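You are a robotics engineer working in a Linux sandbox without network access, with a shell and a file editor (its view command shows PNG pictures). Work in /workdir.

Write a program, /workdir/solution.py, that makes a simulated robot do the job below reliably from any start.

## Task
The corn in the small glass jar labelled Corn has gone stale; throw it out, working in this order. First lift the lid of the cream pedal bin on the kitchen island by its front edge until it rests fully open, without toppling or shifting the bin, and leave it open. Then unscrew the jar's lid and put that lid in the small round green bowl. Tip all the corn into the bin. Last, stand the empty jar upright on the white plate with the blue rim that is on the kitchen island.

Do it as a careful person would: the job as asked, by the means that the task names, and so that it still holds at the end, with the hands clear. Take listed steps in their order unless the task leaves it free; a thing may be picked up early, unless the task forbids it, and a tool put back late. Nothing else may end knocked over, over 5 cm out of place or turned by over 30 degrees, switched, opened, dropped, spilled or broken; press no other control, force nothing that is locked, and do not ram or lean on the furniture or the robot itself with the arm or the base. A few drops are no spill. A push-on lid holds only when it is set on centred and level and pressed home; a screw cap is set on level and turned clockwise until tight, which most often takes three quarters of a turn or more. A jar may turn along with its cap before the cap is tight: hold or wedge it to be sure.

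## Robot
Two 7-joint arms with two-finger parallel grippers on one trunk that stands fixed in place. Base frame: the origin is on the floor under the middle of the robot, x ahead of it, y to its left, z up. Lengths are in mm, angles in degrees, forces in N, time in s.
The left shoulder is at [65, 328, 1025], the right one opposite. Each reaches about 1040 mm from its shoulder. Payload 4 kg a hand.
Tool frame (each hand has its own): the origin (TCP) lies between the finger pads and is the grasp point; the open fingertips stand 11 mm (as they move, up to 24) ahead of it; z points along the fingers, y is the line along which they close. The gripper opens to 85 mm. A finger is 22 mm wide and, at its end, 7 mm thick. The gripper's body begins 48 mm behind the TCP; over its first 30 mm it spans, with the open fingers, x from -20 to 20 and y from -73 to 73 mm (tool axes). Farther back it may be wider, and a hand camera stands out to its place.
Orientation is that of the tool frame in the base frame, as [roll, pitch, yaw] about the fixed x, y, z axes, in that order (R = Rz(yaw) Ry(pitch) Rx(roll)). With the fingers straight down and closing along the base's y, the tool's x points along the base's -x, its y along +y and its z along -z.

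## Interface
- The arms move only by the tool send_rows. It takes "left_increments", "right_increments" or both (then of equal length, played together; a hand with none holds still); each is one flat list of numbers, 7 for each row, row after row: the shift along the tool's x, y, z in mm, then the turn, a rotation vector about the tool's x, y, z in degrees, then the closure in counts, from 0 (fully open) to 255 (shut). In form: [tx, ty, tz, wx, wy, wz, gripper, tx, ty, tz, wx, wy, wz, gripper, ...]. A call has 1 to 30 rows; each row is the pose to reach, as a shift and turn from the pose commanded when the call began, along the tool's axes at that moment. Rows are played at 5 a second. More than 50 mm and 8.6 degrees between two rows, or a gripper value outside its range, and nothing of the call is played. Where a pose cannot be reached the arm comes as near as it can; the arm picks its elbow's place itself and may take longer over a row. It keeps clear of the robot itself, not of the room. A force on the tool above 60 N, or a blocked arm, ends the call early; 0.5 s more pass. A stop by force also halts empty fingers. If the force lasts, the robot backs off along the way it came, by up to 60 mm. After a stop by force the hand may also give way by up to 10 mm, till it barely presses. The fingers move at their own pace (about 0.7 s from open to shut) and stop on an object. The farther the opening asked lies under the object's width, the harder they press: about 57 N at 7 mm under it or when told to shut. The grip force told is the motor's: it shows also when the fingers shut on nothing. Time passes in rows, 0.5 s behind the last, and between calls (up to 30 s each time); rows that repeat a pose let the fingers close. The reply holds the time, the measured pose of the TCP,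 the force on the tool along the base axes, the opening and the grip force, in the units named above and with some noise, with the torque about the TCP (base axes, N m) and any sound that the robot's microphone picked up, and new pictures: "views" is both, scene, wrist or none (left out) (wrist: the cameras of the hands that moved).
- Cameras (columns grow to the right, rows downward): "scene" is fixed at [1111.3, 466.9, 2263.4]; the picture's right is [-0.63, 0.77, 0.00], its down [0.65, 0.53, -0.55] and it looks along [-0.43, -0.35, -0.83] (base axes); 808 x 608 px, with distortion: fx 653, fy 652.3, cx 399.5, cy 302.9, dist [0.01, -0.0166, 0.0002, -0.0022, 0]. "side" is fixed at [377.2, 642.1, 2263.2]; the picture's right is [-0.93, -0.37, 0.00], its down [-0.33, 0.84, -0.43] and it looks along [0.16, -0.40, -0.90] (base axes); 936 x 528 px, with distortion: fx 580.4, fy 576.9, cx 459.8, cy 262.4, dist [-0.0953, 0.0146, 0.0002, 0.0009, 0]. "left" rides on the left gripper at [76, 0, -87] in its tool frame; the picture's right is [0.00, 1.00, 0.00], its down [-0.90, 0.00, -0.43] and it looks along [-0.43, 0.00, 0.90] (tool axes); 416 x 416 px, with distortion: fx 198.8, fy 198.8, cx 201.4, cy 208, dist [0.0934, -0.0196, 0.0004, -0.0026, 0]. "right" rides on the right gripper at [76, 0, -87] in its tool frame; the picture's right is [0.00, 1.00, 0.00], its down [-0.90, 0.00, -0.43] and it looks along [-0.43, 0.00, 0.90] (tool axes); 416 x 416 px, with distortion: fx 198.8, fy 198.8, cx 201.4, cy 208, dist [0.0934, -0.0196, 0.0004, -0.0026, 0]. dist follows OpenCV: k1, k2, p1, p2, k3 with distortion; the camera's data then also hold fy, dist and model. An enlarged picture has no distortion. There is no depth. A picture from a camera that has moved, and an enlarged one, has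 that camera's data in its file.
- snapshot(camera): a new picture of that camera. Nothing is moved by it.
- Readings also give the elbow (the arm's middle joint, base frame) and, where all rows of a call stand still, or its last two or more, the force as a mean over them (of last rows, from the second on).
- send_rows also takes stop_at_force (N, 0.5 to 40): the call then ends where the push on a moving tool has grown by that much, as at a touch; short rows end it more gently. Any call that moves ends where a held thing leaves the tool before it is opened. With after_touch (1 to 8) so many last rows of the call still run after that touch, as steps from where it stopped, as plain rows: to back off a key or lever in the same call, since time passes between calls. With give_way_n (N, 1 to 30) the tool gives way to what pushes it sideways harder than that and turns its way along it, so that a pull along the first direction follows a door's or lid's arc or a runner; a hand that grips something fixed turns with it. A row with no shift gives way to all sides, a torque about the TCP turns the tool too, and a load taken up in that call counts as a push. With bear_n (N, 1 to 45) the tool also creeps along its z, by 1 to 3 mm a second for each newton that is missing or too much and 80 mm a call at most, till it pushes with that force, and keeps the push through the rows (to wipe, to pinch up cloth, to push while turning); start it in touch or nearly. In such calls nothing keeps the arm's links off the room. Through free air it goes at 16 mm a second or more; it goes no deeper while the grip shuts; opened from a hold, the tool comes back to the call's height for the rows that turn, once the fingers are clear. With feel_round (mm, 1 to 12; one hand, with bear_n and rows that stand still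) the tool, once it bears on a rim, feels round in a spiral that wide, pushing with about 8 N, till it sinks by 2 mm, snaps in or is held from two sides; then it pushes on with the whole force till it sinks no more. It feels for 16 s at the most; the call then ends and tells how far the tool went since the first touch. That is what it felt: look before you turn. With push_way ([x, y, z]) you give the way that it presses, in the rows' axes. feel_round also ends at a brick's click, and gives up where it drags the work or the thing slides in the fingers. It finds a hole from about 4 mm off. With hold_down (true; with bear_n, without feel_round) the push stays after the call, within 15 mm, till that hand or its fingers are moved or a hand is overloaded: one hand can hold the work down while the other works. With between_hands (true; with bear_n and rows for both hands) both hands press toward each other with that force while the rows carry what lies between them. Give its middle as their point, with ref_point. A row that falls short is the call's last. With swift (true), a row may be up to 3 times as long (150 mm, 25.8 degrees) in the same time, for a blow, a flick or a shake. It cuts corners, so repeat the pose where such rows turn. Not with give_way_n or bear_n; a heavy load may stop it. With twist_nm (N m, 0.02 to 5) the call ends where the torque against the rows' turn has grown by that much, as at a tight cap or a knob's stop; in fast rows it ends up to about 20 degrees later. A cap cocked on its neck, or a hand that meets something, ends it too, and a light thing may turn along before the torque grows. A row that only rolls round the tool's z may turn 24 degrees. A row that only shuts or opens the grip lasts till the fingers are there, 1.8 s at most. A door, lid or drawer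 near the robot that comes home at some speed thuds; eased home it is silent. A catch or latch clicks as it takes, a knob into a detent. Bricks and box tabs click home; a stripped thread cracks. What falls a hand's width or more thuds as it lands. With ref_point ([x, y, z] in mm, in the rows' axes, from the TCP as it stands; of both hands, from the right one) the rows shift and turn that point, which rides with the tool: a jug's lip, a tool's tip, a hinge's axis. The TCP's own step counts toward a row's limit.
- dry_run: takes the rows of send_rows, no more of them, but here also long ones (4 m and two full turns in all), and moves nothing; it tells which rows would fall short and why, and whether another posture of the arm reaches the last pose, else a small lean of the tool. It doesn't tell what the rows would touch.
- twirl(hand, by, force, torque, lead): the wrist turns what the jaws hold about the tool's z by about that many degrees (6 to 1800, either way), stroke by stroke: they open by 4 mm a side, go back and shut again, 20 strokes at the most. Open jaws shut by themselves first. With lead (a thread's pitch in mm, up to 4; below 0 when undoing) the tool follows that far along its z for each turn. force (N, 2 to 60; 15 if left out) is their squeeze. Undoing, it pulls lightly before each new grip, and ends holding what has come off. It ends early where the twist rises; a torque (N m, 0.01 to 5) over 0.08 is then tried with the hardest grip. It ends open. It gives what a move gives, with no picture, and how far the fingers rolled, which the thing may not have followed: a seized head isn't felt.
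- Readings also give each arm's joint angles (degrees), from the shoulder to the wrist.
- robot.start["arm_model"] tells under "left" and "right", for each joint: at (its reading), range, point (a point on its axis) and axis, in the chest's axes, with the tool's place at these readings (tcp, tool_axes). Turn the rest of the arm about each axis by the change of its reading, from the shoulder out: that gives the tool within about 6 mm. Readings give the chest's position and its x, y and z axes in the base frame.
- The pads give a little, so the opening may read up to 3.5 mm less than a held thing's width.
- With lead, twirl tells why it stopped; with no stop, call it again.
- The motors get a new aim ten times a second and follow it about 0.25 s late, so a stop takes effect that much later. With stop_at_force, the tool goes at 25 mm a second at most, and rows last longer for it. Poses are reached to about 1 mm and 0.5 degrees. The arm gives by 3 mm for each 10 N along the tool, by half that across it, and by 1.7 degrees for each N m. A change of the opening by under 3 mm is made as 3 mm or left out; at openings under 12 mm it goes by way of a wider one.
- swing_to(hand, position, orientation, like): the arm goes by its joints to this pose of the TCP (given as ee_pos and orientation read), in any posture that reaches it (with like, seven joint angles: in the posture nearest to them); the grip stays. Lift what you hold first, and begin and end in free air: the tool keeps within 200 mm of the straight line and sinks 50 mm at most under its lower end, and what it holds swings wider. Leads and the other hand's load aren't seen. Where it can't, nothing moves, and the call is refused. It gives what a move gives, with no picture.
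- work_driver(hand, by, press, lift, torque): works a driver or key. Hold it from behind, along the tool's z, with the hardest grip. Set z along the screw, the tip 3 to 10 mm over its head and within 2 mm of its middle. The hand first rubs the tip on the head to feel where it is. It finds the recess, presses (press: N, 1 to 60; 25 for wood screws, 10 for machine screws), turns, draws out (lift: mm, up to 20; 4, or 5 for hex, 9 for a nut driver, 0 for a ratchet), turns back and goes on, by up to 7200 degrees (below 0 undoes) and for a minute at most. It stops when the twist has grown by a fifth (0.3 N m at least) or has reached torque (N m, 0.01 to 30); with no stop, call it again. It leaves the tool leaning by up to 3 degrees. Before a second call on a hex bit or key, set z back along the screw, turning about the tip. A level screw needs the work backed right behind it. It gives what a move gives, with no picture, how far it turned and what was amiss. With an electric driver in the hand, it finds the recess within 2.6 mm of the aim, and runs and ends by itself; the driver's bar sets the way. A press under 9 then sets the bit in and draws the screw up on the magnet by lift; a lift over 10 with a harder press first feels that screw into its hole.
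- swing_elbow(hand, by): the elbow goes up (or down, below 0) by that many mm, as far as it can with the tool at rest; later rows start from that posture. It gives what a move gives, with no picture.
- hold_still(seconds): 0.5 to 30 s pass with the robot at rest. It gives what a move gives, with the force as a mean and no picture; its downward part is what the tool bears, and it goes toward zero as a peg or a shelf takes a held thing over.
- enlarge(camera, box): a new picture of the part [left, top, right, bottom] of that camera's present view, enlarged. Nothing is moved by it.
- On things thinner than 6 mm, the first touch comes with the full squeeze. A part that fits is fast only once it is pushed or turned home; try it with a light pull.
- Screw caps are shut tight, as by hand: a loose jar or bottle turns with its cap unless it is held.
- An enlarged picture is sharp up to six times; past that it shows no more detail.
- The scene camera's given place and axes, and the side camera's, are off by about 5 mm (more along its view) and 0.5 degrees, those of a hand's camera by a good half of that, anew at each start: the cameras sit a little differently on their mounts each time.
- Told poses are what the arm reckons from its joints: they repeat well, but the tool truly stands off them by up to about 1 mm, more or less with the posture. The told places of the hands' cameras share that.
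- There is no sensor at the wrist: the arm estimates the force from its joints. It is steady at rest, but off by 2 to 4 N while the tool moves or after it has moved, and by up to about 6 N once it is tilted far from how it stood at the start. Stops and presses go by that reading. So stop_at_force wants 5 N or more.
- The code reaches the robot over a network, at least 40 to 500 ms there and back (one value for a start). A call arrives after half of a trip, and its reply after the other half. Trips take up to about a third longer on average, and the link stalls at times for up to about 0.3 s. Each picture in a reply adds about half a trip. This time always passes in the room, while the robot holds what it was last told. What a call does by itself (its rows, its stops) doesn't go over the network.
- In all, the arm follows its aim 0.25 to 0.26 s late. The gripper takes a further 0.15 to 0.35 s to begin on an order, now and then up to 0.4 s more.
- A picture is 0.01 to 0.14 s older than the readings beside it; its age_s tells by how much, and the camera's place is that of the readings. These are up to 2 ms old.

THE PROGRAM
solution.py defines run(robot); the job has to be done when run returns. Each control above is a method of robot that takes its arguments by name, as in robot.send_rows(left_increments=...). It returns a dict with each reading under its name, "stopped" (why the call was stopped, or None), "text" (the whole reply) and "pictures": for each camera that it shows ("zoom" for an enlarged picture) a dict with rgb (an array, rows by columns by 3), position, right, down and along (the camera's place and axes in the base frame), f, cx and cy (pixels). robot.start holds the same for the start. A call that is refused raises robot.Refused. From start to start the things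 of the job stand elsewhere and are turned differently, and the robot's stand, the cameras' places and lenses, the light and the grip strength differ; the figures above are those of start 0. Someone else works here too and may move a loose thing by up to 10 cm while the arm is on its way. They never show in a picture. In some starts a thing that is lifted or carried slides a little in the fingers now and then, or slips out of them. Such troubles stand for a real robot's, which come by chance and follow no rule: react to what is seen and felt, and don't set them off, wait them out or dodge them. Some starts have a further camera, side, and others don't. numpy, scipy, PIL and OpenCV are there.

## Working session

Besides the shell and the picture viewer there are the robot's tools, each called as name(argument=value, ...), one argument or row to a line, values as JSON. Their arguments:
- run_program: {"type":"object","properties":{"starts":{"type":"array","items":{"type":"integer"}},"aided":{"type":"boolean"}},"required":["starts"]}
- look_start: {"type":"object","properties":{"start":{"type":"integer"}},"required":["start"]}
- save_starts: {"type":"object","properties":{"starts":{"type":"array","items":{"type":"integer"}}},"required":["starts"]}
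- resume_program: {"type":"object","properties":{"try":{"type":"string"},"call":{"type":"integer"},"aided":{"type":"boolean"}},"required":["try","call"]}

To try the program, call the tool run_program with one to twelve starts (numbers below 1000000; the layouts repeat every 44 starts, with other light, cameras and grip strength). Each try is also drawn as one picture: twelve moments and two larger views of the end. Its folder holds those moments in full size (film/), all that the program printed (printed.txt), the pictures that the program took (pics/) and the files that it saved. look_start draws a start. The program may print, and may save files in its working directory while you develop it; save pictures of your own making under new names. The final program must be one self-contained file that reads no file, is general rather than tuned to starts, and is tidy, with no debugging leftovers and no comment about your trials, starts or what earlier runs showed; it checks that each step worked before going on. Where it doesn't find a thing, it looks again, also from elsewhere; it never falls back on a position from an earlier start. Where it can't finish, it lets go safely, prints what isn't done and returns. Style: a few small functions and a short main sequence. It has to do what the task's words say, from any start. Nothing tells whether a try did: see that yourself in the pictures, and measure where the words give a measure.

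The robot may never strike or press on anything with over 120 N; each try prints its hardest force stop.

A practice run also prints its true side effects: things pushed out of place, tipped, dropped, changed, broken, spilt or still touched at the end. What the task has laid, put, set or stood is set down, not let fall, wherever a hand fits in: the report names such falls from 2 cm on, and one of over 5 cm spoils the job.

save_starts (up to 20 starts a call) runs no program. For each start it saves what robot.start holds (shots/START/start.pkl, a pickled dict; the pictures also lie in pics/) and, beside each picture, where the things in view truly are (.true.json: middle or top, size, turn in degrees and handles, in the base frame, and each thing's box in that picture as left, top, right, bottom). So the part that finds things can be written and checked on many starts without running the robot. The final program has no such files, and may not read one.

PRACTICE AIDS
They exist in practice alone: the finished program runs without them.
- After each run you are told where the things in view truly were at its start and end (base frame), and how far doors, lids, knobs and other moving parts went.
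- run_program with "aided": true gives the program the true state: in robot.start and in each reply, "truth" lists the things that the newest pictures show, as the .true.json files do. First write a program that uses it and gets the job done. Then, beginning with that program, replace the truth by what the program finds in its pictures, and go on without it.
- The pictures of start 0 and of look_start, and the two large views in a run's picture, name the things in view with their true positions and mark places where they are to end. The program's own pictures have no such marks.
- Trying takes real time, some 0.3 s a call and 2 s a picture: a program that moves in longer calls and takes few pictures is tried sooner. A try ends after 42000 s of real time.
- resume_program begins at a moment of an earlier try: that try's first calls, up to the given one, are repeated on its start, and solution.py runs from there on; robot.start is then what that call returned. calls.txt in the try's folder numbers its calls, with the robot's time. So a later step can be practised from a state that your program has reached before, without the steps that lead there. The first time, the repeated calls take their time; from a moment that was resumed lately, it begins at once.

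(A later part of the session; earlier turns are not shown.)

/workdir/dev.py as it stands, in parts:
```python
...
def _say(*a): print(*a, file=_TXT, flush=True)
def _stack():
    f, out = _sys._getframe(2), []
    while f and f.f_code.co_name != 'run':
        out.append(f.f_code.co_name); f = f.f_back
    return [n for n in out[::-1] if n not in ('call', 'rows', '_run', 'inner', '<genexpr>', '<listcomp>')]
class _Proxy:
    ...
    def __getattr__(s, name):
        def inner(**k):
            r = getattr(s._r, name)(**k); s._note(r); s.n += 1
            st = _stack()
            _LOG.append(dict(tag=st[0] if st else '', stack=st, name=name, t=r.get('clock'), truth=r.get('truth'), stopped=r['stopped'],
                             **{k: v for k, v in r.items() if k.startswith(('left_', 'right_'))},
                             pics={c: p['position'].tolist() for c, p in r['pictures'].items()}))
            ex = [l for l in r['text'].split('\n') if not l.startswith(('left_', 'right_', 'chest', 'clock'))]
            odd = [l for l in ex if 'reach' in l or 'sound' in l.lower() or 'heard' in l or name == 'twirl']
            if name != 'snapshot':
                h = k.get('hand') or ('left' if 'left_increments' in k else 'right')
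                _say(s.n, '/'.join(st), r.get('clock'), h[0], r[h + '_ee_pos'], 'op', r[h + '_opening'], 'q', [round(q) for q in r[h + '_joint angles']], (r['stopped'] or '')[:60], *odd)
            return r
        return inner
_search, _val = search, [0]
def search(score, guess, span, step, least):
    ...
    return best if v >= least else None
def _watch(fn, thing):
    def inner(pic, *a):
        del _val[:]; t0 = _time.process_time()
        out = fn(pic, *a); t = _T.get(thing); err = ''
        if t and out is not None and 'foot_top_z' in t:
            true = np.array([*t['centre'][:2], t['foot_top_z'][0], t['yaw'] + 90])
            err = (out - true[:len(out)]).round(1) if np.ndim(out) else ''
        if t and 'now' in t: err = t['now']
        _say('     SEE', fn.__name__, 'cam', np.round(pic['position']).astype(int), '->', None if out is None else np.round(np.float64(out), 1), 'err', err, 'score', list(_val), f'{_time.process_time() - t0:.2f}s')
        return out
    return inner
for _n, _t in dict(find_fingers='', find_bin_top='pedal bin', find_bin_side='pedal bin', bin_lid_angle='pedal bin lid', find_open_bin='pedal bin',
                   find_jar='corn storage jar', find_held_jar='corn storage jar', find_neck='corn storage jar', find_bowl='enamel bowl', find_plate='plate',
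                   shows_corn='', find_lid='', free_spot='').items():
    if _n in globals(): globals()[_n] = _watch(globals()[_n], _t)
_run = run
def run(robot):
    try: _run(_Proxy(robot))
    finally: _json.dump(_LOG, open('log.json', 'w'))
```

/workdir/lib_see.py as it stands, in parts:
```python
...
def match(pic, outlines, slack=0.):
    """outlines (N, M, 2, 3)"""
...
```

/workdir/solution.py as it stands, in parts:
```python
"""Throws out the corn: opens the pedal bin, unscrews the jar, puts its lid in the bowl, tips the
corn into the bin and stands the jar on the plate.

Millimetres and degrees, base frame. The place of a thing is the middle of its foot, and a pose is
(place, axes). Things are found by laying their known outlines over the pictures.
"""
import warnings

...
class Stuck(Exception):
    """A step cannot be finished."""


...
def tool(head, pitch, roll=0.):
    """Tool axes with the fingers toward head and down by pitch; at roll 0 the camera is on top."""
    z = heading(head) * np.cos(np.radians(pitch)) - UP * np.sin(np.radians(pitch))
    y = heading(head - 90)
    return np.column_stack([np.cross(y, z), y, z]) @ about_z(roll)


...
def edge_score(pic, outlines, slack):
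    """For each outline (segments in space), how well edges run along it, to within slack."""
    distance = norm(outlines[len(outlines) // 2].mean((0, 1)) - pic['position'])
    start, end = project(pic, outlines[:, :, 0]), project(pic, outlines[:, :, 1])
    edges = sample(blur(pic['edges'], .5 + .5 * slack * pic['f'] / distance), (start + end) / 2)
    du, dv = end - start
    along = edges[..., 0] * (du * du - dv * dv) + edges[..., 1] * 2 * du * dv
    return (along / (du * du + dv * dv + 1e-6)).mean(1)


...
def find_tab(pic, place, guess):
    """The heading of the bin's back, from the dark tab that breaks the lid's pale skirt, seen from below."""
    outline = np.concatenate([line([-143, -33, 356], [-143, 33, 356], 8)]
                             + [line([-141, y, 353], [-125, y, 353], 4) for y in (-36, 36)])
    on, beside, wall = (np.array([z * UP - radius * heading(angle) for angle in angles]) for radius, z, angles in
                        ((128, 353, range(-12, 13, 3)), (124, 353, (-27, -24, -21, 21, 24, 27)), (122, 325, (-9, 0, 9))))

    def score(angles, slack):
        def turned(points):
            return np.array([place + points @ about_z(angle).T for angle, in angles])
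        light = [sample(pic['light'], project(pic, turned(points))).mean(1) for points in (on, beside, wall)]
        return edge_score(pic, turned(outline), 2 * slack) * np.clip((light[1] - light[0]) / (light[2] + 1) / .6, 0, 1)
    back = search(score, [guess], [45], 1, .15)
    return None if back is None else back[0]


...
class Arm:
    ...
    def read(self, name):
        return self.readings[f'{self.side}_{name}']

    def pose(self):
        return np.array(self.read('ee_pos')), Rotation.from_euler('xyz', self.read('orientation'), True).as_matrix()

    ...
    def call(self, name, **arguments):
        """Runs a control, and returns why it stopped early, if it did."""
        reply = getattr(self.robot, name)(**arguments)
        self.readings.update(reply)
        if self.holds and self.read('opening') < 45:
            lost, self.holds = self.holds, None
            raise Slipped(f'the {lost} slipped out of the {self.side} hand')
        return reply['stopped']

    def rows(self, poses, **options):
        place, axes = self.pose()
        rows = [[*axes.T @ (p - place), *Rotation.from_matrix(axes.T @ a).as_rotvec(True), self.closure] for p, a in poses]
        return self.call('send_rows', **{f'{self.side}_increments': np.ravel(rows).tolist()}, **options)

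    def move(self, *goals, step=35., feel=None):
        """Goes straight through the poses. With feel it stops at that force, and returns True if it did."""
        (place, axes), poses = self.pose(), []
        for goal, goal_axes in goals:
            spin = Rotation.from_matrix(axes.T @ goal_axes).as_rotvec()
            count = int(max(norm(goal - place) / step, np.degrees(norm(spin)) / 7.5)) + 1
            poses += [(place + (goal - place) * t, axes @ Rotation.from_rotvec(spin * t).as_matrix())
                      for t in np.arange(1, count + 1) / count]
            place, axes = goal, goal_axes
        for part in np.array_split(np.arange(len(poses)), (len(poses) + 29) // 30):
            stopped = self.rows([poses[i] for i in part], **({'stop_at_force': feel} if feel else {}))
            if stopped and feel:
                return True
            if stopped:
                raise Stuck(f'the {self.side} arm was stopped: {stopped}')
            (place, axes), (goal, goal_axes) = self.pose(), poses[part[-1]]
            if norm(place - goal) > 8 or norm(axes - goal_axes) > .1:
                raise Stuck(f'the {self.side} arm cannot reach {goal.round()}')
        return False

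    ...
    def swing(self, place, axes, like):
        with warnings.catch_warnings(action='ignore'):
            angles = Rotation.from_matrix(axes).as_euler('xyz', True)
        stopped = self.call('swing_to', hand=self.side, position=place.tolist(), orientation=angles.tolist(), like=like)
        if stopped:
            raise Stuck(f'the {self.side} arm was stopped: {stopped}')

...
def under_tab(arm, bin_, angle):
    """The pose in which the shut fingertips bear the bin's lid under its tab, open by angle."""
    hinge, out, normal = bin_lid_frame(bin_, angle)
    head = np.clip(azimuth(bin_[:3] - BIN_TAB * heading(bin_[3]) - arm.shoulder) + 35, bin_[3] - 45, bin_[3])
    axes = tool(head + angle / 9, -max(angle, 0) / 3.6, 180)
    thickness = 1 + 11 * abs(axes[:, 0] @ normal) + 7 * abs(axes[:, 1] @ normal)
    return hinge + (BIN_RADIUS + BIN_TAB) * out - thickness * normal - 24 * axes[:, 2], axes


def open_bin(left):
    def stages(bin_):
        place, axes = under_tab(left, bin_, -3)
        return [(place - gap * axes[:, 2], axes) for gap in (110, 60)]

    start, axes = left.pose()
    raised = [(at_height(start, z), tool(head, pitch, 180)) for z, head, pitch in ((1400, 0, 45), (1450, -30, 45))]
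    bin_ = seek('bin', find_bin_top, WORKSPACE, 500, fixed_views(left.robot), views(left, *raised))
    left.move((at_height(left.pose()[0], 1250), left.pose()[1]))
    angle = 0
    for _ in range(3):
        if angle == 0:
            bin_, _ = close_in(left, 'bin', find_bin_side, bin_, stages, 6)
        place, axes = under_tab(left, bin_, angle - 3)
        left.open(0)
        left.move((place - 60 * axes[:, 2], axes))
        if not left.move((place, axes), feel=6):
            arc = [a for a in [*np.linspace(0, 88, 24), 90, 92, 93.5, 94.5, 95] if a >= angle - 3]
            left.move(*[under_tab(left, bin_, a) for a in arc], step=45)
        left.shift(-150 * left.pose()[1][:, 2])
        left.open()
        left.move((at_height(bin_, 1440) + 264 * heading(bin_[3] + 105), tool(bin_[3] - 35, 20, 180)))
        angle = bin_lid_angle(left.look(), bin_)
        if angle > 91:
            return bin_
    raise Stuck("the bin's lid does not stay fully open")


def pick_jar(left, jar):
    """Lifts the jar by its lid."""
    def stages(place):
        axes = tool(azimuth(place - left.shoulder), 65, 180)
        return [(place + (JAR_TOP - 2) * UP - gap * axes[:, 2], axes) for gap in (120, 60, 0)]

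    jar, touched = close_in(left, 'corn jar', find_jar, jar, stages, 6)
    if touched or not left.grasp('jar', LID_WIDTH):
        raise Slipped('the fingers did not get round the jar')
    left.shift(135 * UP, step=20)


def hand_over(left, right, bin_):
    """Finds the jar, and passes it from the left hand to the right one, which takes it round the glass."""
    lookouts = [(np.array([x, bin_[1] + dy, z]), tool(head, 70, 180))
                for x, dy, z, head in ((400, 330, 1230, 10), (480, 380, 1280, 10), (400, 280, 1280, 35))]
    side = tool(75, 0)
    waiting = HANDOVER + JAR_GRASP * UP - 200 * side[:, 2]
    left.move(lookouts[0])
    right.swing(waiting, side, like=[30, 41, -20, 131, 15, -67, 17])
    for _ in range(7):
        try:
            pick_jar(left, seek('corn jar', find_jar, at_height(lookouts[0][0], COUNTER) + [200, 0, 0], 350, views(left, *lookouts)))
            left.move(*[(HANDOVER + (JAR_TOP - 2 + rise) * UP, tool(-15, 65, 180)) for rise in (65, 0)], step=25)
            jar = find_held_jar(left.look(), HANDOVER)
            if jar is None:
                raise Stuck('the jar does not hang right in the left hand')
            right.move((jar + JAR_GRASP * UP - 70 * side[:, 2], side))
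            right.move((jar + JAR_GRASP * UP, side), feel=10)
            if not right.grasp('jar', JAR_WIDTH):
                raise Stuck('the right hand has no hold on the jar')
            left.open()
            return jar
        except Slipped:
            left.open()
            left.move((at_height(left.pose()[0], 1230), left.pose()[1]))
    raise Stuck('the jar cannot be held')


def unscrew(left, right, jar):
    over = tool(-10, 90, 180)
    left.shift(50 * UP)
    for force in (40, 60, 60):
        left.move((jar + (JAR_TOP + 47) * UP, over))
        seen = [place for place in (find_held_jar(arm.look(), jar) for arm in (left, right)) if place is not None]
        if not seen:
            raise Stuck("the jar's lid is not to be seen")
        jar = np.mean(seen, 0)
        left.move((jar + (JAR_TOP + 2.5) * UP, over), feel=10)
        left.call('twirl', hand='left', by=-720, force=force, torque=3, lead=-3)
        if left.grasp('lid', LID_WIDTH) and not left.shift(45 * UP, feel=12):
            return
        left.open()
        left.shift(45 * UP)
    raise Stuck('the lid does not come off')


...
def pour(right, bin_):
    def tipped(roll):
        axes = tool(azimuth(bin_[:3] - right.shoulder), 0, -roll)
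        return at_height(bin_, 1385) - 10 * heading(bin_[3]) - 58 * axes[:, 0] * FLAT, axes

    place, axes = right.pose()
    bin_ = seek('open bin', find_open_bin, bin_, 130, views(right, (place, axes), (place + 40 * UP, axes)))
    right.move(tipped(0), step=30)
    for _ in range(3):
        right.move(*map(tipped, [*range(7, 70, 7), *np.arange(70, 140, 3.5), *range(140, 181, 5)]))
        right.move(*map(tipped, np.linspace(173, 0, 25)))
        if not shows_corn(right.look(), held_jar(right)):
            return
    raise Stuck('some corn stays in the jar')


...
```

```bash
cd /workdir; cat > main.py <<'E'
"""Throws out the corn: opens the pedal bin, unscrews the jar, puts its lid in the bowl, tips the
corn into the bin and stands the jar on the plate.

Millimetres and degrees, in the base frame. A thing's place is the middle of its foot (the bin's has
a fourth number, the heading of its back); a pose is (place, axes). Things are found by laying their
outlines over the pictures. Each finder returns a place and a clarity: 1 or more is a clear sighting.
"""
import warnings

import cv2
import numpy as np
from numpy.linalg import norm
from scipy.spatial.transform import Rotation

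UP, FLAT = np.array([0., 0., 1.]), np.array([1., 1., 0.])
SHOULDERS = {'left': np.array([65., 328., 1025.]), 'right': np.array([65., -328., 1025.])}
COUNTER = 940.                               # height of the island's top
HANDOVER = np.array([380., 330., 1010.])     # where the jar hangs while both hands work on it
JAR_WIDTH, JAR_TOP, JAR_NECK, JAR_WAIST = 76., 121., 99., 62.
LID_WIDTH, LID_HEIGHT = 64.6, 18.
BIN_RADIUS, BIN_HINGE, BIN_TAB = 126., 349., 136.


class Stuck(Exception):
    """A step cannot be finished."""


class Slipped(Stuck):
    """A hand has lost, or has not got, what it should hold."""


# ---------------------------------------------------------------- geometry

def heading(angle):
    return np.array([np.cos(np.radians(angle)), np.sin(np.radians(angle)), 0.])


def azimuth(vector):
    return np.degrees(np.arctan2(vector[1], vector[0]))


def turned(angle, axis=UP):
    return Rotation.from_rotvec(axis * np.radians(angle)).as_matrix()


def tool(head, pitch, roll=0.):
    """Tool axes with the fingers toward head and down by pitch; at roll 0 the camera is on top."""
    z = heading(head) * np.cos(np.radians(pitch)) - UP * np.sin(np.radians(pitch))
    y = heading(head - 90)
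    return np.column_stack([np.cross(y, z), y, z]) @ turned(roll)


def at_height(place, z):
    return place[:3] * FLAT + UP * z


def segments(points):
    return np.stack([points[:-1], points[1:]], 1)


def line(start, end, count):
    return segments(np.linspace(start, end, count + 1))


def ring(radius, z, count=32, middle=0., half=180.):
    angles = np.linspace(middle - half, middle + half, count + 1)
    return segments(np.array([radius * heading(angle) + UP * z for angle in angles]))


def disc(radius, z, count=30):
    return np.array([radius * np.sqrt((k + .5) / count) * heading(137.5 * k) + UP * z for k in range(count)])


def bin_lid_frame(bin_, angle):
    """The hinge of the bin's lid, the direction from it to the tab, and the lid's upper normal."""
    back, angle = heading(bin_[3]), np.radians(angle)
    return (bin_[:3] + BIN_RADIUS * back + BIN_HINGE * UP,
            UP * np.sin(angle) - back * np.cos(angle), UP * np.cos(angle) + back * np.sin(angle))


# ---------------------------------------------------------------- matching shapes to pictures

def blur(image, sigma):
    return cv2.GaussianBlur(np.float32(image), (0, 0), sigma)


def prepared(pic, shift=0.):
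    """A picture with its maps of edge direction and colour; shift corrects the camera's place."""
    rgb = np.ascontiguousarray(pic['rgb'], np.uint8)
    lab = blur(cv2.cvtColor(rgb, cv2.COLOR_RGB2LAB), .7)
    gx, gy = cv2.Sobel(lab, -1, 1, 0) / 8, cv2.Sobel(lab, -1, 0, 1) / 8
    xx, yy, xy = (gx * gx).sum(2), (gy * gy).sum(2), (gx * gy).sum(2)
    edges = 1.4 * np.dstack([yy - xx, -2 * xy]) / (xx + yy + blur(xx + yy, 2.5) + 8)[..., None]
    r, g, b = np.moveaxis(blur(rgb, .8), 2, 0)
    return dict(pic, position=np.asarray(pic['position']) + shift, edges=edges,
                light=lab[..., 0].copy(), blue=(b - r) / (r + g + b + 30),
                yellow=np.float32((r > 1.13 * g) & (g - b > .28 * r) & (r > 45)))


def project(pic, points):
    """The columns and rows at which points show in a picture."""
    axes = np.float32([pic['right'], pic['down'], pic['along']])
    x, y, z = np.moveaxis((np.float32(points) - np.float32(pic['position'])) @ axes.T, -1, 0)
    x, y = x / np.maximum(z, 1), y / np.maximum(z, 1)
    k1, k2, p1, p2, k3 = pic.get('dist', [0] * 5)
    r2 = np.minimum(x * x + y * y, 2.6)
    gain = 1 + r2 * (k1 + r2 * (k2 + r2 * k3)) + 2 * (p1 * y + p2 * x)
    return np.float32([pic['f'] * (x * gain + p2 * r2) + pic['cx'],
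                       pic.get('fy', pic['f']) * (y * gain + p1 * r2) + pic['cy']])


def sample(image, pixels):
    return cv2.remap(image, *np.clip(pixels, -9, 9999), cv2.INTER_LINEAR)


def colour(pic, name, points):
    return sample(pic[name], project(pic, points))


def edge_score(pic, outlines, slack):
    """For each outline (segments in space), how well edges run along it, to within slack."""
    distance = norm(outlines[len(outlines) // 2].mean((0, 1)) - pic['position'])
    start, end = project(pic, outlines[:, :, 0]), project(pic, outlines[:, :, 1])
    edges = sample(blur(pic['edges'], .5 + .5 * slack * pic['f'] / distance), (start + end) / 2)
    du, dv = end - start
    along = edges[..., 0] * (du * du - dv * dv) + edges[..., 1] * 2 * du * dv
    return (along / (du * du + dv * dv + 1e-6)).mean(1)


def grid(middle, span, step):
    axes = [m + step * np.arange(-(s // step), s // step + 1) for m, s in zip(middle, span)]
    return np.float32(np.stack(np.meshgrid(*axes), -1).reshape(-1, len(axes)))


def search(score, guess, span, step, clear):
    """Where score(candidates, slack) is highest within span of guess, and that score in units of clear."""
    step = max(step, max(span) / 80)
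    candidates = grid(guess, span, step)
    coarse, peaks = score(candidates, step), []
    for _ in range(3):
        best, fine = candidates[np.argmax(coarse)], step
        coarse[norm(candidates - best, axis=1) < 3 * step] = -1
        while fine > .4:
            fine /= 2
            near = grid(best, np.minimum(span, 3 * fine), fine)
            scores = score(near, fine)
            best = near[np.argmax(scores)]
        peaks.append((best.astype(float), scores.max() / clear))
    return max(peaks, key=lambda peak: peak[1])


def fit(pic, outline, guess, span, step, clear, weight=lambda places: 1):
    """Where an outline fits best; weight(places) favours the places that have the right colours."""
    def score(places, slack):
        return edge_score(pic, places[:, None, None] + np.float32(outline), slack) * weight(places[:, None])
    return search(score, guess[:3], span, step, clear)


# ---------------------------------------------------------------- finding things

def find_fingers(pic, place, axes):
    """Where a hand camera sees the TCP of its own open gripper."""
    half = np.concatenate([line([-12, 43, -22], [-12, 43, 5], 6), line([-7, 43, 10.6], [8, 43, 10.6], 4),
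                           line([10, 44, 10.1], [10, 49, 10.1], 4), line([18.5, 30.5, -48.3], [18.5, 21, -58.5], 4),
                           line([18.5, 12, -53.3], [18.5, 7, -53.3], 2)])
    return fit(pic, np.concatenate([half, half * [1, -1, 1]]) @ axes.T, place, (10, 10, 12), 1.5, .35)


def find_tab(pic, place, guess):
    """The heading of the bin's back, from the dark tab that breaks the lid's pale skirt, seen from below."""
    outline = np.concatenate([line([-143, -33, 356], [-143, 33, 356], 8)]
                             + [line([-141, y, 353], [-125, y, 353], 4) for y in (-36, 36)])
    patches = [np.array([z * UP - radius * heading(angle) for angle in angles]) for radius, z, angles in
               ((128, 353, range(-12, 13, 3)), (124, 353, (-27, -24, -21, 21, 24, 27)), (122, 325, (-9, 0, 9)))]

    def score(angles, slack):
        def laid(points):
            return np.array([place + points @ turned(angle).T for angle, in angles])
        tab, skirt, wall = (colour(pic, 'light', laid(patch)).mean(1) for patch in patches)
        return edge_score(pic, laid(outline), 2 * slack) * np.clip((skirt - tab) / (.6 * wall + 1), 0, 1)
    return search(score, [guess], [45], 1, .25)


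def find_shut_bin(pic, guess, span):
    """From above, by its lid alone; from the side, by its flanks, its dark band and the lid's tab."""
    if pic['position'][2] > COUNTER + BIN_HINGE:
        place, clarity = fit(pic, ring(BIN_RADIUS, BIN_HINGE + 1, 40), guess, (span, span, 0), 6, .4)
        return np.append(place, azimuth(place - SHOULDERS['right'])), clarity
    place = guess[:3]
    for reach in (span, 12):
        view = (pic['position'] - place) * FLAT
        flanks = [122.4 * heading(azimuth(view) + sign * np.degrees(np.arccos(min(122.4 / norm(view), 1))))
                  for sign in (-1, 1)]
        outline = np.concatenate([ring(122, 337, 14, azimuth(view), 50), ring(124, 345.5, 6, azimuth(view), 50)]
                                 + [line(flank + 215 * UP, flank + 325 * UP, 8) for flank in flanks])
        place, clarity = fit(pic, outline, place, (reach, reach, 0), 5, .45)
    back, tab_clarity = find_tab(pic, place, guess[3])
    return np.append(place, back), min(clarity, tab_clarity)


def bin_lid_outline(bin_, angle):
    hinge, out, normal = bin_lid_frame(bin_, angle)
    return hinge + BIN_RADIUS * out + ring(124, -2, 40) @ np.array([out, np.cross(normal, out), normal])


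def bin_lid_angle(pic, bin_):
    """How far the bin's lid stands open; 0 where it is not seen raised."""
    def score(angles, slack):
        return edge_score(pic, np.array([bin_lid_outline(bin_, angle) for angle, in angles]), 2 * slack)
    angle, clarity = search(score, [60], [40], 1, .3)
    return angle[0] if clarity >= 1 else 0.


def find_open_bin(pic, guess, span):
    place, clarity = fit(pic, bin_lid_outline(guess, 94) - guess[:3], guess, (span, span, 0), 6, .3)
    return np.append(place, guess[3]), clarity


def lid_outline(pic, place, top):
    return np.concatenate([ring(LID_WIDTH / 2, top, 24),
                           ring(LID_WIDTH / 2, top - LID_HEIGHT, 8, azimuth(pic['position'] - place), 65)])


def find_corn_jar(pic, guess, span):
    """The standing jar that has yellow corn at its bottom, under a lid that is not yellow."""
    def corn(places):
        bottom, top = (colour(pic, 'yellow', places + disc(27, z)).mean(1) for z in (23, JAR_TOP))
        return np.minimum(bottom / .3, 1) * (1 - top)
    return fit(pic, lid_outline(pic, guess, JAR_TOP), guess, (span, span, 0), 4, .53, corn)


def find_held_jar(pic, guess):
    return fit(pic, lid_outline(pic, guess, JAR_TOP), guess, (15, 15, 15), 3, .33)


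def find_open_jar(pic, guess, span, rise=0):
    """The jar without its lid, by the metal ring round its neck."""
    return fit(pic, np.concatenate([ring(28.5, JAR_NECK + 1), ring(32.5, JAR_NECK)]), guess, (span, span, rise), 3, .33)


def find_loose_lid(pic, guess, span):
    return fit(pic, ring(LID_WIDTH / 2, LID_HEIGHT + 2), guess, (span, span, 0), 3, .4)


def find_bowl(pic, guess, span):
    def pale(places):
        inside, outside = (colour(pic, 'light', places + ring(radius, 41, 24)[:, 0]) for radius in (60, 78))
        return np.minimum(2 * (inside > outside + 15).mean(1) + .4, 1)
    return fit(pic, ring(67.8, 41, 40), guess, (span, span, 0), 5, .5, pale)


def find_plate(pic, guess, span):
    def blue_rim(places, slack):
        inside, rim, outside = (colour(pic, 'blue', places[:, None] + ring(radius, 16, 40)[:, 0])
                                for radius in (78, 91, 104))
        return np.clip((rim - np.maximum(inside, outside)) / .12, -.3, 1).mean(1)
    return search(blue_rim, guess, (span, span, 0), 4, .4)


def shows_corn(pic, jar):
    return colour(pic, 'yellow', jar + disc(33, 7, 600)[None]).sum() > 3


class Thing:
    """Something on the island: how to find it, and where it was last seen."""

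    def __init__(self, name, find):
        self.name, self.find, self.place = name, find, None

    def seek(self, around, span, pictures):
        for pic in pictures:
            place, clarity = self.find(pic, around, span)
            if clarity >= 1:
                self.place = place
                return
        raise Stuck(f'the {self.name} is not to be seen')


# ---------------------------------------------------------------- the arms

class Arm:
    """One arm with its gripper and its camera, whose mounting is checked against the fingers."""

    def __init__(self, robot, readings, side):
        self.robot, self.readings, self.side = robot, readings, side
        self.shoulder, self.closure, self.holds = SHOULDERS[side], 0, None
        place, axes = self.pose()
        seen, clarity = find_fingers(prepared(robot.start['pictures'][side]), place, axes)
        self.mount_error = axes.T @ (place - seen) * (clarity >= 1)

    def read(self, name):
        return self.readings[f'{self.side}_{name}']

    def pose(self):
        return np.array(self.read('ee_pos')), Rotation.from_euler('xyz', self.read('orientation'), True).as_matrix()

    def bearing(self, place):
        """The heading and the level distance of a place from the shoulder."""
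        way = (place[:3] - self.shoulder) * FLAT
        return azimuth(way), norm(way)

    def look(self):
        pic = self.robot.snapshot(camera=self.side)['pictures'][self.side]
        return prepared(pic, self.pose()[1] @ self.mount_error)

    def views(self, *poses, fixed_first=False):
        """Pictures, taken as they are asked for: from each pose, and from the fixed cameras."""
        fixed = [camera for camera in ('scene', 'side') if camera in self.robot.start['pictures']]
        for source in [*fixed, *poses] if fixed_first else [*poses, *fixed]:
            if isinstance(source, str):
                yield prepared(self.robot.snapshot(camera=source)['pictures'][source])
            else:
                self.move(source)
                yield self.look()

    def check_hold(self, stopped=None):
        if self.holds and (self.read('opening') < 55 or 'left the tool' in (stopped or '')):
            lost, self.holds = self.holds, None
            raise Slipped(f'the {lost} slipped out of the {self.side} hand')

    def call(self, control, may_stop=False, **arguments):
        """Runs a control; True if it stopped early."""
        reply = getattr(self.robot, control)(**arguments)
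        self.readings.update(reply)
        self.check_hold(reply['stopped'])
        if reply['stopped'] and not may_stop:
            raise Stuck(f"the {self.side} arm was stopped: {reply['stopped']}")
        return bool(reply['stopped'])

    def play(self, poses, **options):
        place, axes = self.pose()
        rows = [[*axes.T @ (goal - place), *Rotation.from_matrix(axes.T @ goal_axes).as_rotvec(True), self.closure]
                for goal, goal_axes in poses]
        return self.call('send_rows', **{f'{self.side}_increments': np.ravel(rows).tolist()}, **options)

    def move(self, *goals, step=35., feel=None):
        """Goes straight through the poses. With feel it goes slowly and stops at that force: True if it did."""
        (place, axes), poses = self.pose(), []
        for goal, goal_axes in goals:
            spin = Rotation.from_matrix(axes.T @ goal_axes).as_rotvec()
            count = int(max(norm(goal - place) / step, np.degrees(norm(spin)) / 7.5)) + 1
            poses += [(place + (goal - place) * t, axes @ Rotation.from_rotvec(spin * t).as_matrix())
                      for t in np.arange(1, count + 1) / count]
            place, axes = goal, goal_axes
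        options = {'stop_at_force': feel, 'may_stop': True} if feel else {}
        for part in np.array_split(np.arange(len(poses)), (len(poses) + 29) // 30):
            if self.play([poses[i] for i in part], **options):
                return True
            (place, axes), (goal, goal_axes) = self.pose(), poses[part[-1]]
            if norm(place - goal) > 8 or norm(axes - goal_axes) > .1:
                raise Stuck(f'the {self.side} arm cannot reach {goal.round()}')
        return False

    def shift(self, offset, **options):
        place, axes = self.pose()
        return self.move((place + offset, axes), **options)

    def rise_to(self, z):
        self.shift(UP * max(z - self.pose()[0][2], 0))

    def swing(self, place, axes, like):
        with warnings.catch_warnings(action='ignore'):
            angles = Rotation.from_matrix(axes).as_euler('xyz', True)
        self.call('swing_to', hand=self.side, position=place.tolist(), orientation=angles.tolist(), like=like)

    def open(self, width=85.):
        self.closure, self.holds = round(255 - 3 * width), None
        self.play([self.pose()], may_stop=True)

    def grasp(self, name, width):
        self.open(0)
        if abs(self.read('opening') + 1 - width) > 4:
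            raise Slipped(f'the {self.side} hand has no hold on the {name}')
        self.holds = name

    def lower(self, depth):
        """Lowers what the hand holds until it rests."""
        if not self.shift(-depth * UP, step=4, feel=6):
            raise Stuck(f'the {self.holds} has not come to rest')


def close_in(arm, thing, stages, tolerance):
    """Goes through the poses stages(place), the last one gently, and looks at the thing again at each.
    Where it is not as expected, the hand goes back, finds it anew and starts over."""
    count = len(stages(thing.place))
    for _ in range(6):
        for stage in range(count):
            touched = arm.move(stages(thing.place)[stage], step=20 if stage else 35,
                               feel=7 if stage == count - 1 else None)
            seen, clarity = thing.find(arm.look(), thing.place, 120)
            if touched or clarity < .5 or norm(seen - thing.place) > tolerance:
                break
            thing.place = seen
        else:
            return
        if stage:
            arm.move(*stages(thing.place)[stage - 1::-1], step=20)
        if clarity >= 1:
            thing.place = seen
        else:
            place, axes = stages(thing.place)[0]
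            others = [(place + offset, axes) for offset in (0, 30 * UP - 30 * axes[:, 2], 30 * UP + 50 * axes[:, 1])]
            thing.seek(thing.place, 200, arm.views(*others))
    raise Stuck(f'the hand cannot be lined up with the {thing.name}')


class Job:
    """The two arms and the things that they work with."""

    def __init__(self, robot):
        readings = dict(robot.start)
        self.left, self.right = Arm(robot, readings, 'left'), Arm(robot, readings, 'right')
        self.bin, self.jar = Thing('bin', find_shut_bin), Thing('corn jar', find_corn_jar)
        self.bowl, self.plate = Thing('bowl', find_bowl), Thing('plate', find_plate)


# ---------------------------------------------------------------- the bin

def under_tab(arm, bin_, angle):
    """The pose in which the shut fingertips bear the bin's lid under its tab, open by angle."""
    hinge, out, normal = bin_lid_frame(bin_, angle)
    head = np.clip(arm.bearing(bin_[:3] - BIN_TAB * heading(bin_[3]))[0] + 35, bin_[3] - 45, bin_[3])
    axes = tool(head + angle / 9, -max(angle, 0) / 3.6, 180)
    thickness = 1 + 11 * abs(axes[:, 0] @ normal) + 7 * abs(axes[:, 1] @ normal)
    return hinge + (BIN_RADIUS + BIN_TAB) * out - thickness * normal - 24 * axes[:, 2], axes


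def open_bin(job):
    def stages(bin_, angle=0):
        place, axes = under_tab(left, bin_, angle - 3)
        return [(place - gap * axes[:, 2], axes) for gap in (110, 60)]

    left, angle = job.left, 0
    for arm, thing, z in ((left, job.bin, 1480), (job.right, job.plate, 1400)):
        start = arm.pose()
        lookouts = [(at_height(start[0], z), tool(head, 50, 180)) for head in (0, -25, 25)]
        thing.seek(np.array([750., 0., COUNTER]), 550, arm.views(*lookouts, fixed_first=True))
        arm.move((at_height(start[0], 1250), start[1]) if arm is left else start)
    for _ in range(3):
        if angle == 0:
            close_in(left, job.bin, stages, 6)
        bin_ = job.bin.place
        left.open(0)
        left.move(*stages(bin_, angle)[angle == 0:])
        if not left.move(under_tab(left, bin_, angle - 3), feel=7):
            arc = [a for a in (*np.linspace(0, 88, 24), 90, 92, 93.5, 94.5, 95) if a > angle - 3]
            left.move(*[under_tab(left, bin_, a) for a in arc], step=45)
        left.shift(-150 * left.pose()[1][:, 2])
        left.open()
        left.move((at_height(bin_, 1440) + 264 * heading(bin_[3] + 105), tool(bin_[3] - 35, 20, 180)))
        angle = bin_lid_angle(left.look(), bin_)
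        if angle > 91:
            return
    raise Stuck("the bin's lid does not stay fully open")


# ---------------------------------------------------------------- the jar's lid

def over_jar(arm, jar):
    """The poses that lead the fingers round the lid of the standing jar; flatter where it is far."""
    head, distance = arm.bearing(jar)
    axes = tool(head, np.clip(65 - (distance - 650) / 7, 45, 65), 180)
    return [(jar + (JAR_TOP - 2) * UP - gap * axes[:, 2], axes) for gap in (120, 60, 0)]


def hand_over(job):
    """The left hand fetches the jar by its lid; the right one takes it round the glass. Returns its place."""
    left, right = job.left, job.right
    close_in(left, job.jar, lambda jar: over_jar(left, jar), 6)
    left.grasp('jar', LID_WIDTH)
    left.shift(135 * UP, step=20)
    axes = left.pose()[1]
    axes = turned(-15 - azimuth(axes[:, 2])) @ axes
    left.move(*[(HANDOVER + (JAR_TOP - 2 + rise) * UP, axes) for rise in (65, 0)], step=25)
    jar, clarity = find_held_jar(left.look(), HANDOVER)
    if clarity < 1:
        raise Stuck('the jar does not hang right in the left hand')
    axes = right.pose()[1]
    right.move((jar + JAR_WAIST * UP - 70 * axes[:, 2], axes))
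    right.move((jar + JAR_WAIST * UP, axes), feel=12)
    left.check_hold()
    right.grasp('jar', JAR_WIDTH)
    left.open()
    left.shift(50 * UP)
    return jar


def take_jar(job):
    """Finds the jar and the bowl, and gets the jar into the right hand. Returns its place."""
    left, right, y = job.left, job.right, job.bin.place[1]
    lookouts = [(np.array([x, y + beside, z]), tool(head, 70, 180))
                for x, beside, z, head in ((400, 330, 1230, 10), (470, 380, 1230, 10), (370, 250, 1260, 0))]
    waiting = (HANDOVER + JAR_WAIST * UP - 200 * heading(75), tool(75, 0))
    job.bowl.seek(np.array([500, y + 200, COUNTER]), 300, left.views(*lookouts))
    right.swing(*waiting, like=[30, 41, -20, 131, 15, -67, 17])
    job.jar.seek(np.array([600, y + 350, COUNTER]), 300, left.views(*lookouts))
    for _ in range(8):
        try:
            return hand_over(job)
        except Slipped:
            right.open()
            right.move(waiting)
            if not left.holds:
                left.open()
                left.rise_to(1170)
                job.jar.seek(at_height(left.pose()[0], COUNTER), 250, left.views(left.pose(), *lookouts))
            else:
                raise
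    raise Stuck('the jar cannot be held')


def unscrew(job):
    left, right, jar = job.left, job.right, take_jar(job)
    for force in (40, 60, 60, 60, 60):
        left.move((jar + (JAR_TOP + 47) * UP, tool(-10, 90, 180)))
        right.check_hold()
        seen = [place for place, clarity in (find_held_jar(arm.look(), jar) for arm in (left, right)) if clarity >= 1]
        if not seen:
            return
        jar = np.mean(seen, 0)
        left.move((jar + (JAR_TOP + 2.5) * UP, left.pose()[1]), feel=10)
        left.call('twirl', True, hand='left', by=-720, force=force, torque=3, lead=-3)
        try:
            left.grasp('lid', LID_WIDTH)
            if not left.shift(45 * UP, feel=12):
                return
        except Slipped:
            pass
        left.open()
        left.rise_to(jar[2] + JAR_TOP + 47)
    raise Stuck('the lid does not come off')


def clear_jar_away(job):
    """Takes the jar, upright, out from under the left hand and up to the bin's rim."""
    (place, axes), head = job.right.pose(), job.right.bearing(job.bin.place)[0]
    place = place - 170 * axes[:, 2]
    job.right.move((place, axes), (at_height(place, 1400), axes),
                   (at_height(job.bin.place, 1420) - 150 * heading(head), tool(head, 0)), step=30)


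def from_above(arm, place, heights):
    """Poses over a place with the fingers down; the first leans outward where the place is far."""
    head, distance = arm.bearing(place)
    leans = [np.clip((distance - 540) / 5, 0, 25)] + [0] * len(heights)
    return [(place + z * UP, turned(lean, heading(head - 90)) @ tool(120, 90)) for z, lean in zip(heights, leans)]


def lid_to_bowl(job):
    left, bowl, lid = job.left, job.bowl, Thing("jar's lid", find_loose_lid)
    clear_jar_away(job)
    place, axes = left.pose()
    turn = (120 - azimuth(axes[:, 0]) + 180) % 360 - 180
    if abs(left.read('joint angles')[6] - turn) > 160:
        turn -= 360 * np.sign(turn)
    left.move(*[(place, turned(turn * share) @ axes) for share in (.25, .5, .75, 1)])
    for _ in range(6):
        try:
            if left.holds:
                close_in(left, bowl, lambda place: from_above(left, place, (200, 85, 45)), 10)
                left.lower(35)
                left.open(74)
            left.rise_to(COUNTER + 150)
            left.open()
            here = at_height(left.pose()[0], COUNTER)
            lookouts = [from_above(left, place, [z])[0] for place, z in ((here, 150), (here, 230), (bowl.place, 200))]
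            lid.seek(here, 200, left.views(*lookouts))
            bowl.seek(bowl.place, 130, left.views(left.pose(), *lookouts[::-1]))
            if norm(lid.place - bowl.place) < 35:
                left.rise_to(1150)
                left.move((np.array([330., 450., 1150.]), tool(120, 90)))
                return
            close_in(left, lid, lambda place: from_above(left, place, (150, 70, LID_HEIGHT + 3)), 6)
            left.grasp('lid', LID_WIDTH)
            left.rise_to(COUNTER + 150)
        except Slipped:
            left.open(74)
    raise Stuck('the lid does not stay in the bowl')


# ---------------------------------------------------------------- the corn and the plate

def held_jar(arm):
    """The place of the open jar that the hand holds upright."""
    guess = arm.pose()[0] - (JAR_WAIST + 4) * UP
    seen, clarity = find_open_jar(arm.look(), guess, 15, 18)
    return seen if clarity >= 1 else guess


def pour(job):
    def tipped(roll):
        axes = tool(right.bearing(job.bin.place)[0], 0, -roll)
        return at_height(job.bin.place, 1385) - 10 * heading(job.bin.place[3]) - 58 * axes[:, 0] * FLAT, axes

    right, job.bin.find = job.right, find_open_bin
    place, axes = right.pose()
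    job.bin.seek(job.bin.place, 130, right.views((place, axes), (place + 40 * UP, axes)))
    right.move(tipped(0), step=30)
    job.bin.seek(job.bin.place, 130, right.views(tipped(0), (place, axes)))
    for _ in range(3):
        right.move(*map(tipped, [*range(0, 70, 7), *np.arange(70, 140, 3.5), *range(140, 181, 5)]))
        right.move(*map(tipped, np.linspace(173, 0, 25)))
        if not shows_corn(right.look(), held_jar(right)):
            return
    raise Stuck('some corn stays in the jar')


def from_the_side(arm, place, steps):
    axes = tool(arm.bearing(place)[0], 0)
    return [(place - gap * axes[:, 2] + z * UP, axes) for gap, z in steps]


def back_off(arm):
    place, axes = arm.pose()
    arm.open()
    arm.move((place - 70 * axes[:, 2] + 10 * UP, axes), (place - 150 * axes[:, 2] + 100 * UP, axes), step=15)


def stand_on_plate(job):
    right, plate, jar = job.right, job.plate, Thing('empty jar', find_open_jar)
    right.move(*from_the_side(right, plate.place, [(120, 445)]), step=30)
    for _ in range(6):
        try:
            place, axes = right.pose()
            ahead, _, up = (held_jar(right) - place) @ np.column_stack([axes[:, 2], axes[:, 1], UP])
            steps = [(gap + ahead, z - up) for gap, z in ((200, 70), (100, 45), (0, 40))]
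            close_in(right, plate, lambda place: from_the_side(right, place, steps), 15)
            right.lower(55)
        except Slipped:
            pass
        here = at_height(right.pose()[0], COUNTER + 4)
        back_off(right)
        place, axes = right.pose()
        lookouts = [(place + offset, axes) for offset in (0, -30 * UP, 40 * axes[:, 1])]
        jar.seek(here, 100, right.views(*lookouts))
        plate.seek(plate.place, 130, right.views(right.pose(), *lookouts))
        if norm((jar.place - plate.place) * FLAT) < 25:
            return
        close_in(right, jar, lambda place: from_the_side(right, place, [(gap, JAR_WAIST + 4) for gap in (150, 70, 0)]), 6)
        right.grasp('jar', JAR_WIDTH)
        right.shift(45 * UP)
    raise Stuck('the jar does not stand in the middle of the plate')


def let_go(job):
    """Sets down what is still held: from the left hand where the jar stood, from the right on the plate."""
    left, right = job.left, job.right
    if right.holds and norm(right.pose()[0] - HANDOVER) < 150:
        if not left.holds:
            left.open()
        left.rise_to(1180)
        clear_jar_away(job)
    if left.holds:
        left.rise_to(1190)
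        place, axes = left.pose()
        left.move((at_height(job.jar.place, place[2]) if left.holds == 'jar' else at_height(job.bowl.place, 1100), axes))
        left.lower(left.pose()[0][2] - COUNTER)
        left.open(74)
        left.rise_to(1140)
    if right.holds:
        steps = [(120, 445), (200, 135), (0, 110)]
        right.move(*from_the_side(right, job.plate.place, steps[right.pose()[0][2] < 1200:]), step=30)
        right.lower(70)
        back_off(right)


STEPS = [(open_bin, 'opening the bin'), (unscrew, 'unscrewing the jar'), (lid_to_bowl, 'putting its lid in the bowl'),
         (pour, 'tipping the corn into the bin'), (stand_on_plate, 'standing the jar on the plate')]


def run(robot):
    job = Job(robot)
    for number, (step, _) in enumerate(STEPS):
        try:
            step(job)
        except (Stuck, robot.Refused) as trouble:
            print(f"Not done: {', '.join(text for _, text in STEPS[number:])} ({trouble}).")
            try:
                let_go(job)
            except (Stuck, robot.Refused) as trouble:
                print(f'What is held could not be set down ({trouble}).')
            return
E
python3 - <<'E'
s=open('/workdir/dev.py').read()
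a=s.index("_search, _val")
s=s[:a]+'''def _watch(fn, thing):
    def inner(pic, *a):
        t0 = _time.process_time()
        res = fn(pic, *a); t = _T.get(thing); err = ''
        out, sc = res if isinstance(res, tuple) else (res, '')
        if t and 'foot_top_z' in t and np.ndim(out):
            true = np.array([*t['centre'][:2], t['foot_top_z'][0], t['yaw'] + 90])
            err = (out - true[:len(out)]).round(1)
        if t and 'now' in t: err = t['now']
        _say('     SEE', fn.__name__, 'cam', np.round(pic['position']).astype(int), '->', np.round(np.float64(out), 1), 'err', err, 'score', f'[{sc and round(float(sc), 2)}]', f'{_time.process_time() - t0:.2f}s')
        return res
    return inner
for _n, _t in dict(find_fingers='', find_shut_bin='pedal bin', bin_lid_angle='pedal bin lid', find_open_bin='pedal bin',
                   find_corn_jar='corn storage jar', find_held_jar='corn storage jar', find_open_jar='corn storage jar', find_bowl='enamel bowl', find_plate='plate',
                   shows_corn='', find_loose_lid='').items():
    if _n in globals(): globals()[_n] = _watch(globals()[_n], _t)
_run = run
def run(robot):
    try: _run(_Proxy(robot))
    finally: _json.dump(_LOG, open('log.json', 'w'))
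'''
s=s.replace("('call', 'rows', '_run'","('call', 'play', '_run'")
open('/workdir/dev.py','w').write(s)
E
cat > summ2.py <<'E'
import sys,re,glob,collections,numpy as np
R=collections.defaultdict(list)
for d in sys.argv[1:]:
    step=''
    for l in open(d+'/dev.txt'):
        if 'SEE' in l:
            m=re.match(r'\s+SEE (\w+) cam \[(.*?)\] -> (.*) err (.*) score \[(.*)\]',l); n,cam,out,err,sc=m.groups()
            z=int(cam.split()[2]); key=n+' '+step[:4]+(' fixed' if z>1700 else ' z%d'%(round(z/50)*50))
            if n in('find_fingers','shows_corn','bin_lid_angle'): key=n
            e=np.array(err.strip('[] ').split(),float) if '[' in err else None
            R[key].append((d.split('start')[-1],out,e,float(sc) if sc else None))
        else:
            step=l.split()[1].split('/')[0]
            txt=l.split(']',2)[-1].strip()
            if txt and not re.search('come off its thread',txt) and not ('lower' in l and 'force on the tool' in txt): print(d[5:],re.sub(r'q \[.*?\]','',l)[:190].strip())
for k,v in sorted(R.items()):
    E=[e for _,_,e,_ in v if e is not None]; S=[(s,st) for st,*_,s in v if s is not None]
    print(f'{k:26s} n={len(v)}','|e|',np.abs(E).max(0).round(0).astype(int) if E else '','min',min(S) if S else '', sorted(set(o for _,o,*_ in v)) if k in('shows_corn','bin_lid_angle') else '')
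E
cat main.py dev.py > solution.py; python3 -c "import solution"; wc -l main.py
```

```text
682 main.py
```

run_program(
  starts=[23,33,34],
  aided=true,
)

```text
start 23: the program ran to its end; ended at 183 s after 88 calls; force stops 0; side effects: none; picture: runs/016_start23/film.png
truly, at the start (base frame, mm): pedal bin lid middle [664.0, 70.0, 1303.0], turned to -0.0 degrees (shut 0.0, open 94.0); corn storage jar middle [586.0, 400.0, 999.0], turned -40.0 degrees; enamel bowl middle [472.0, 220.0, 961.0], turned -165.0 degrees; pedal bin middle [665.0, 71.0, 1112.0], turned -45.0 degrees; plate middle [966.0, -245.0, 949.0], turned -85.0 degrees; lid middle [586.0, 400.0, 1052.0], turned -40.0 degrees; lid middle [665.0, 339.0, 1052.0], turned -55.0 degrees; red peas storage jar middle [665.0, 339.0, 999.0], turned -55.0 degrees; pedal middle [559.0, -35.0, 979.0], turned to -0.0 degrees (shut 0.0, open 6.0); pestle middle [775.0, 299.0, 961.0], turned -135.0 degrees
truly, at the end (base frame, mm): pedal bin lid middle [769.0, 175.0, 1414.0], turned to 94.0 degrees (shut 0.0, open 94.0); corn storage jar middle [962.0, -245.0, 1003.0], turned -130.0 degrees; enamel bowl middle [472.0, 220.0, 961.0], turned -165.0 degrees; pedal bin middle [665.0, 71.0, 1112.0], turned -45.0 degrees; plate middle [966.0, -245.0, 949.0], turned -85.0 degrees; lid middle [474.0, 219.0, 953.0], turned -113.0 degrees; nutmeg grater middle [1039.0, -35.0, 948.0], turned 143.0 degrees; lid middle [665.0, 339.0, 1052.0], turned -55.0 degrees; pedal middle [559.0, -35.0, 979.0], turned to -0.0 degrees (shut 0.0, open 6.0); red peas storage jar middle [665.0, 339.0, 999.0], turned -55.0 degrees; wooden mortar middle [905.0, 127.0, 993.0], turned 135.0 degrees
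truly, parts that move: pedal bin lid turns from 0 (shut) to 94 (open) degrees: -0 at the start, -0 to 94 on the way, 94 at the end; pedal turns from 0 (shut) to 6 (open) degrees: -0 at the start, -0 to -0 on the way, -0 at the end

start 33: the program ran to its end; ended at 196 s after 92 calls; force stops 0; side effects: none; picture: runs/016_start33/film.png
truly, at the start (base frame, mm): pedal bin lid middle [735.0, 211.0, 1303.0], turned to -0.0 degrees (shut 0.0, open 94.0); corn storage jar middle [725.0, 605.0, 999.0], turned -55.0 degrees; enamel bowl middle [583.0, 365.0, 961.0], turned -128.0 degrees; pedal bin middle [735.0, 212.0, 1112.0], turned -45.0 degrees; plate middle [965.0, -90.0, 949.0], turned 118.0 degrees; pedal middle [629.0, 106.0, 979.0], turned to -0.0 degrees (shut 0.0, open 6.0); lid middle [735.0, 481.0, 1052.0], turned -55.0 degrees; red peas storage jar middle [735.0, 481.0, 999.0], turned -55.0 degrees; lid middle [725.0, 605.0, 1052.0], turned -55.0 degrees
truly, at the end (base frame, mm): pedal bin lid middle [840.0, 317.0, 1414.0], turned to 94.0 degrees (shut 0.0, open 94.0); corn storage jar middle [965.0, -87.0, 1003.0], turned -150.0 degrees; enamel bowl middle [583.0, 365.0, 961.0], turned -128.0 degrees; pedal bin middle [735.0, 212.0, 1112.0], turned -45.0 degrees; plate middle [965.0, -90.0, 949.0], turned 119.0 degrees; lid middle [583.0, 365.0, 953.0], turned -142.0 degrees; pedal middle [629.0, 106.0, 979.0], turned to -0.0 degrees (shut 0.0, open 6.0); nutmeg grater middle [1110.0, 106.0, 948.0], turned 143.0 degrees; lid middle [735.0, 481.0, 1052.0], turned -55.0 degrees; wooden mortar middle [976.0, 269.0, 993.0], turned 135.0 degrees; red peas storage jar middle [735.0, 481.0, 999.0], turned -55.0 degrees
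truly, parts that move: pedal bin lid turns from 0 (shut) to 94 (open) degrees: -0 at the start, -0 to 94 on the way, 94 at the end; pedal turns from 0 (shut) to 6 (open) degrees: -0 at the start, -0 to -0 on the way, -0 at the end; left island drawer slides from 0 (shut) to 343 (open) mm: 0 at the start, 0 to 0 on the way, 0 at the end

start 34: the program ran to its end; ended at 162 s after 88 calls; force stops 0; side effects: none; picture: runs/016_start34/film.png
truly, at the start (base frame, mm): pedal bin lid middle [664.0, -1.0, 1303.0], turned to -0.0 degrees (shut 0.0, open 94.0); corn storage jar middle [654.0, 392.0, 999.0], turned -55.0 degrees; enamel bowl middle [544.0, 188.0, 961.0], turned 142.0 degrees; pedal bin middle [665.0, 0.0, 1112.0], turned -45.0 degrees; plate middle [930.0, -268.0, 949.0], turned 79.0 degrees; lid middle [654.0, 392.0, 1052.0], turned -55.0 degrees; lid middle [665.0, 269.0, 1052.0], turned -55.0 degrees; red peas storage jar middle [665.0, 269.0, 999.0], turned -55.0 degrees; pedal middle [559.0, -106.0, 979.0], turned to -0.0 degrees (shut 0.0, open 6.0)
truly, at the end (base frame, mm): pedal bin lid middle [769.0, 105.0, 1414.0], turned to 94.0 degrees (shut 0.0, open 94.0); corn storage jar middle [925.0, -266.0, 1003.0], turned -147.0 degrees; enamel bowl middle [545.0, 188.0, 961.0], turned 142.0 degrees; pedal bin middle [665.0, 0.0, 1112.0], turned -45.0 degrees; plate middle [930.0, -268.0, 949.0], turned 79.0 degrees; pedal middle [559.0, -106.0, 979.0], turned to -0.0 degrees (shut 0.0, open 6.0); nutmeg grater middle [1039.0, -106.0, 948.0], turned 143.0 degrees; wooden mortar middle [905.0, 57.0, 993.0], turned 135.0 degrees; lid middle [545.0, 187.0, 953.0], turned -126.0 degrees; lid middle [665.0, 269.0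, 1052.0], turned -55.0 degrees; red peas storage jar middle [665.0, 269.0, 999.0], turned -55.0 degrees
truly, parts that move: pedal bin lid turns from 0 (shut) to 94 (open) degrees: -0 at the start, -0 to 94 on the way, 94 at the end; pedal turns from 0 (shut) to 6 (open) degrees: -0 at the start, -0 to -0 on the way, -0 at the end
```

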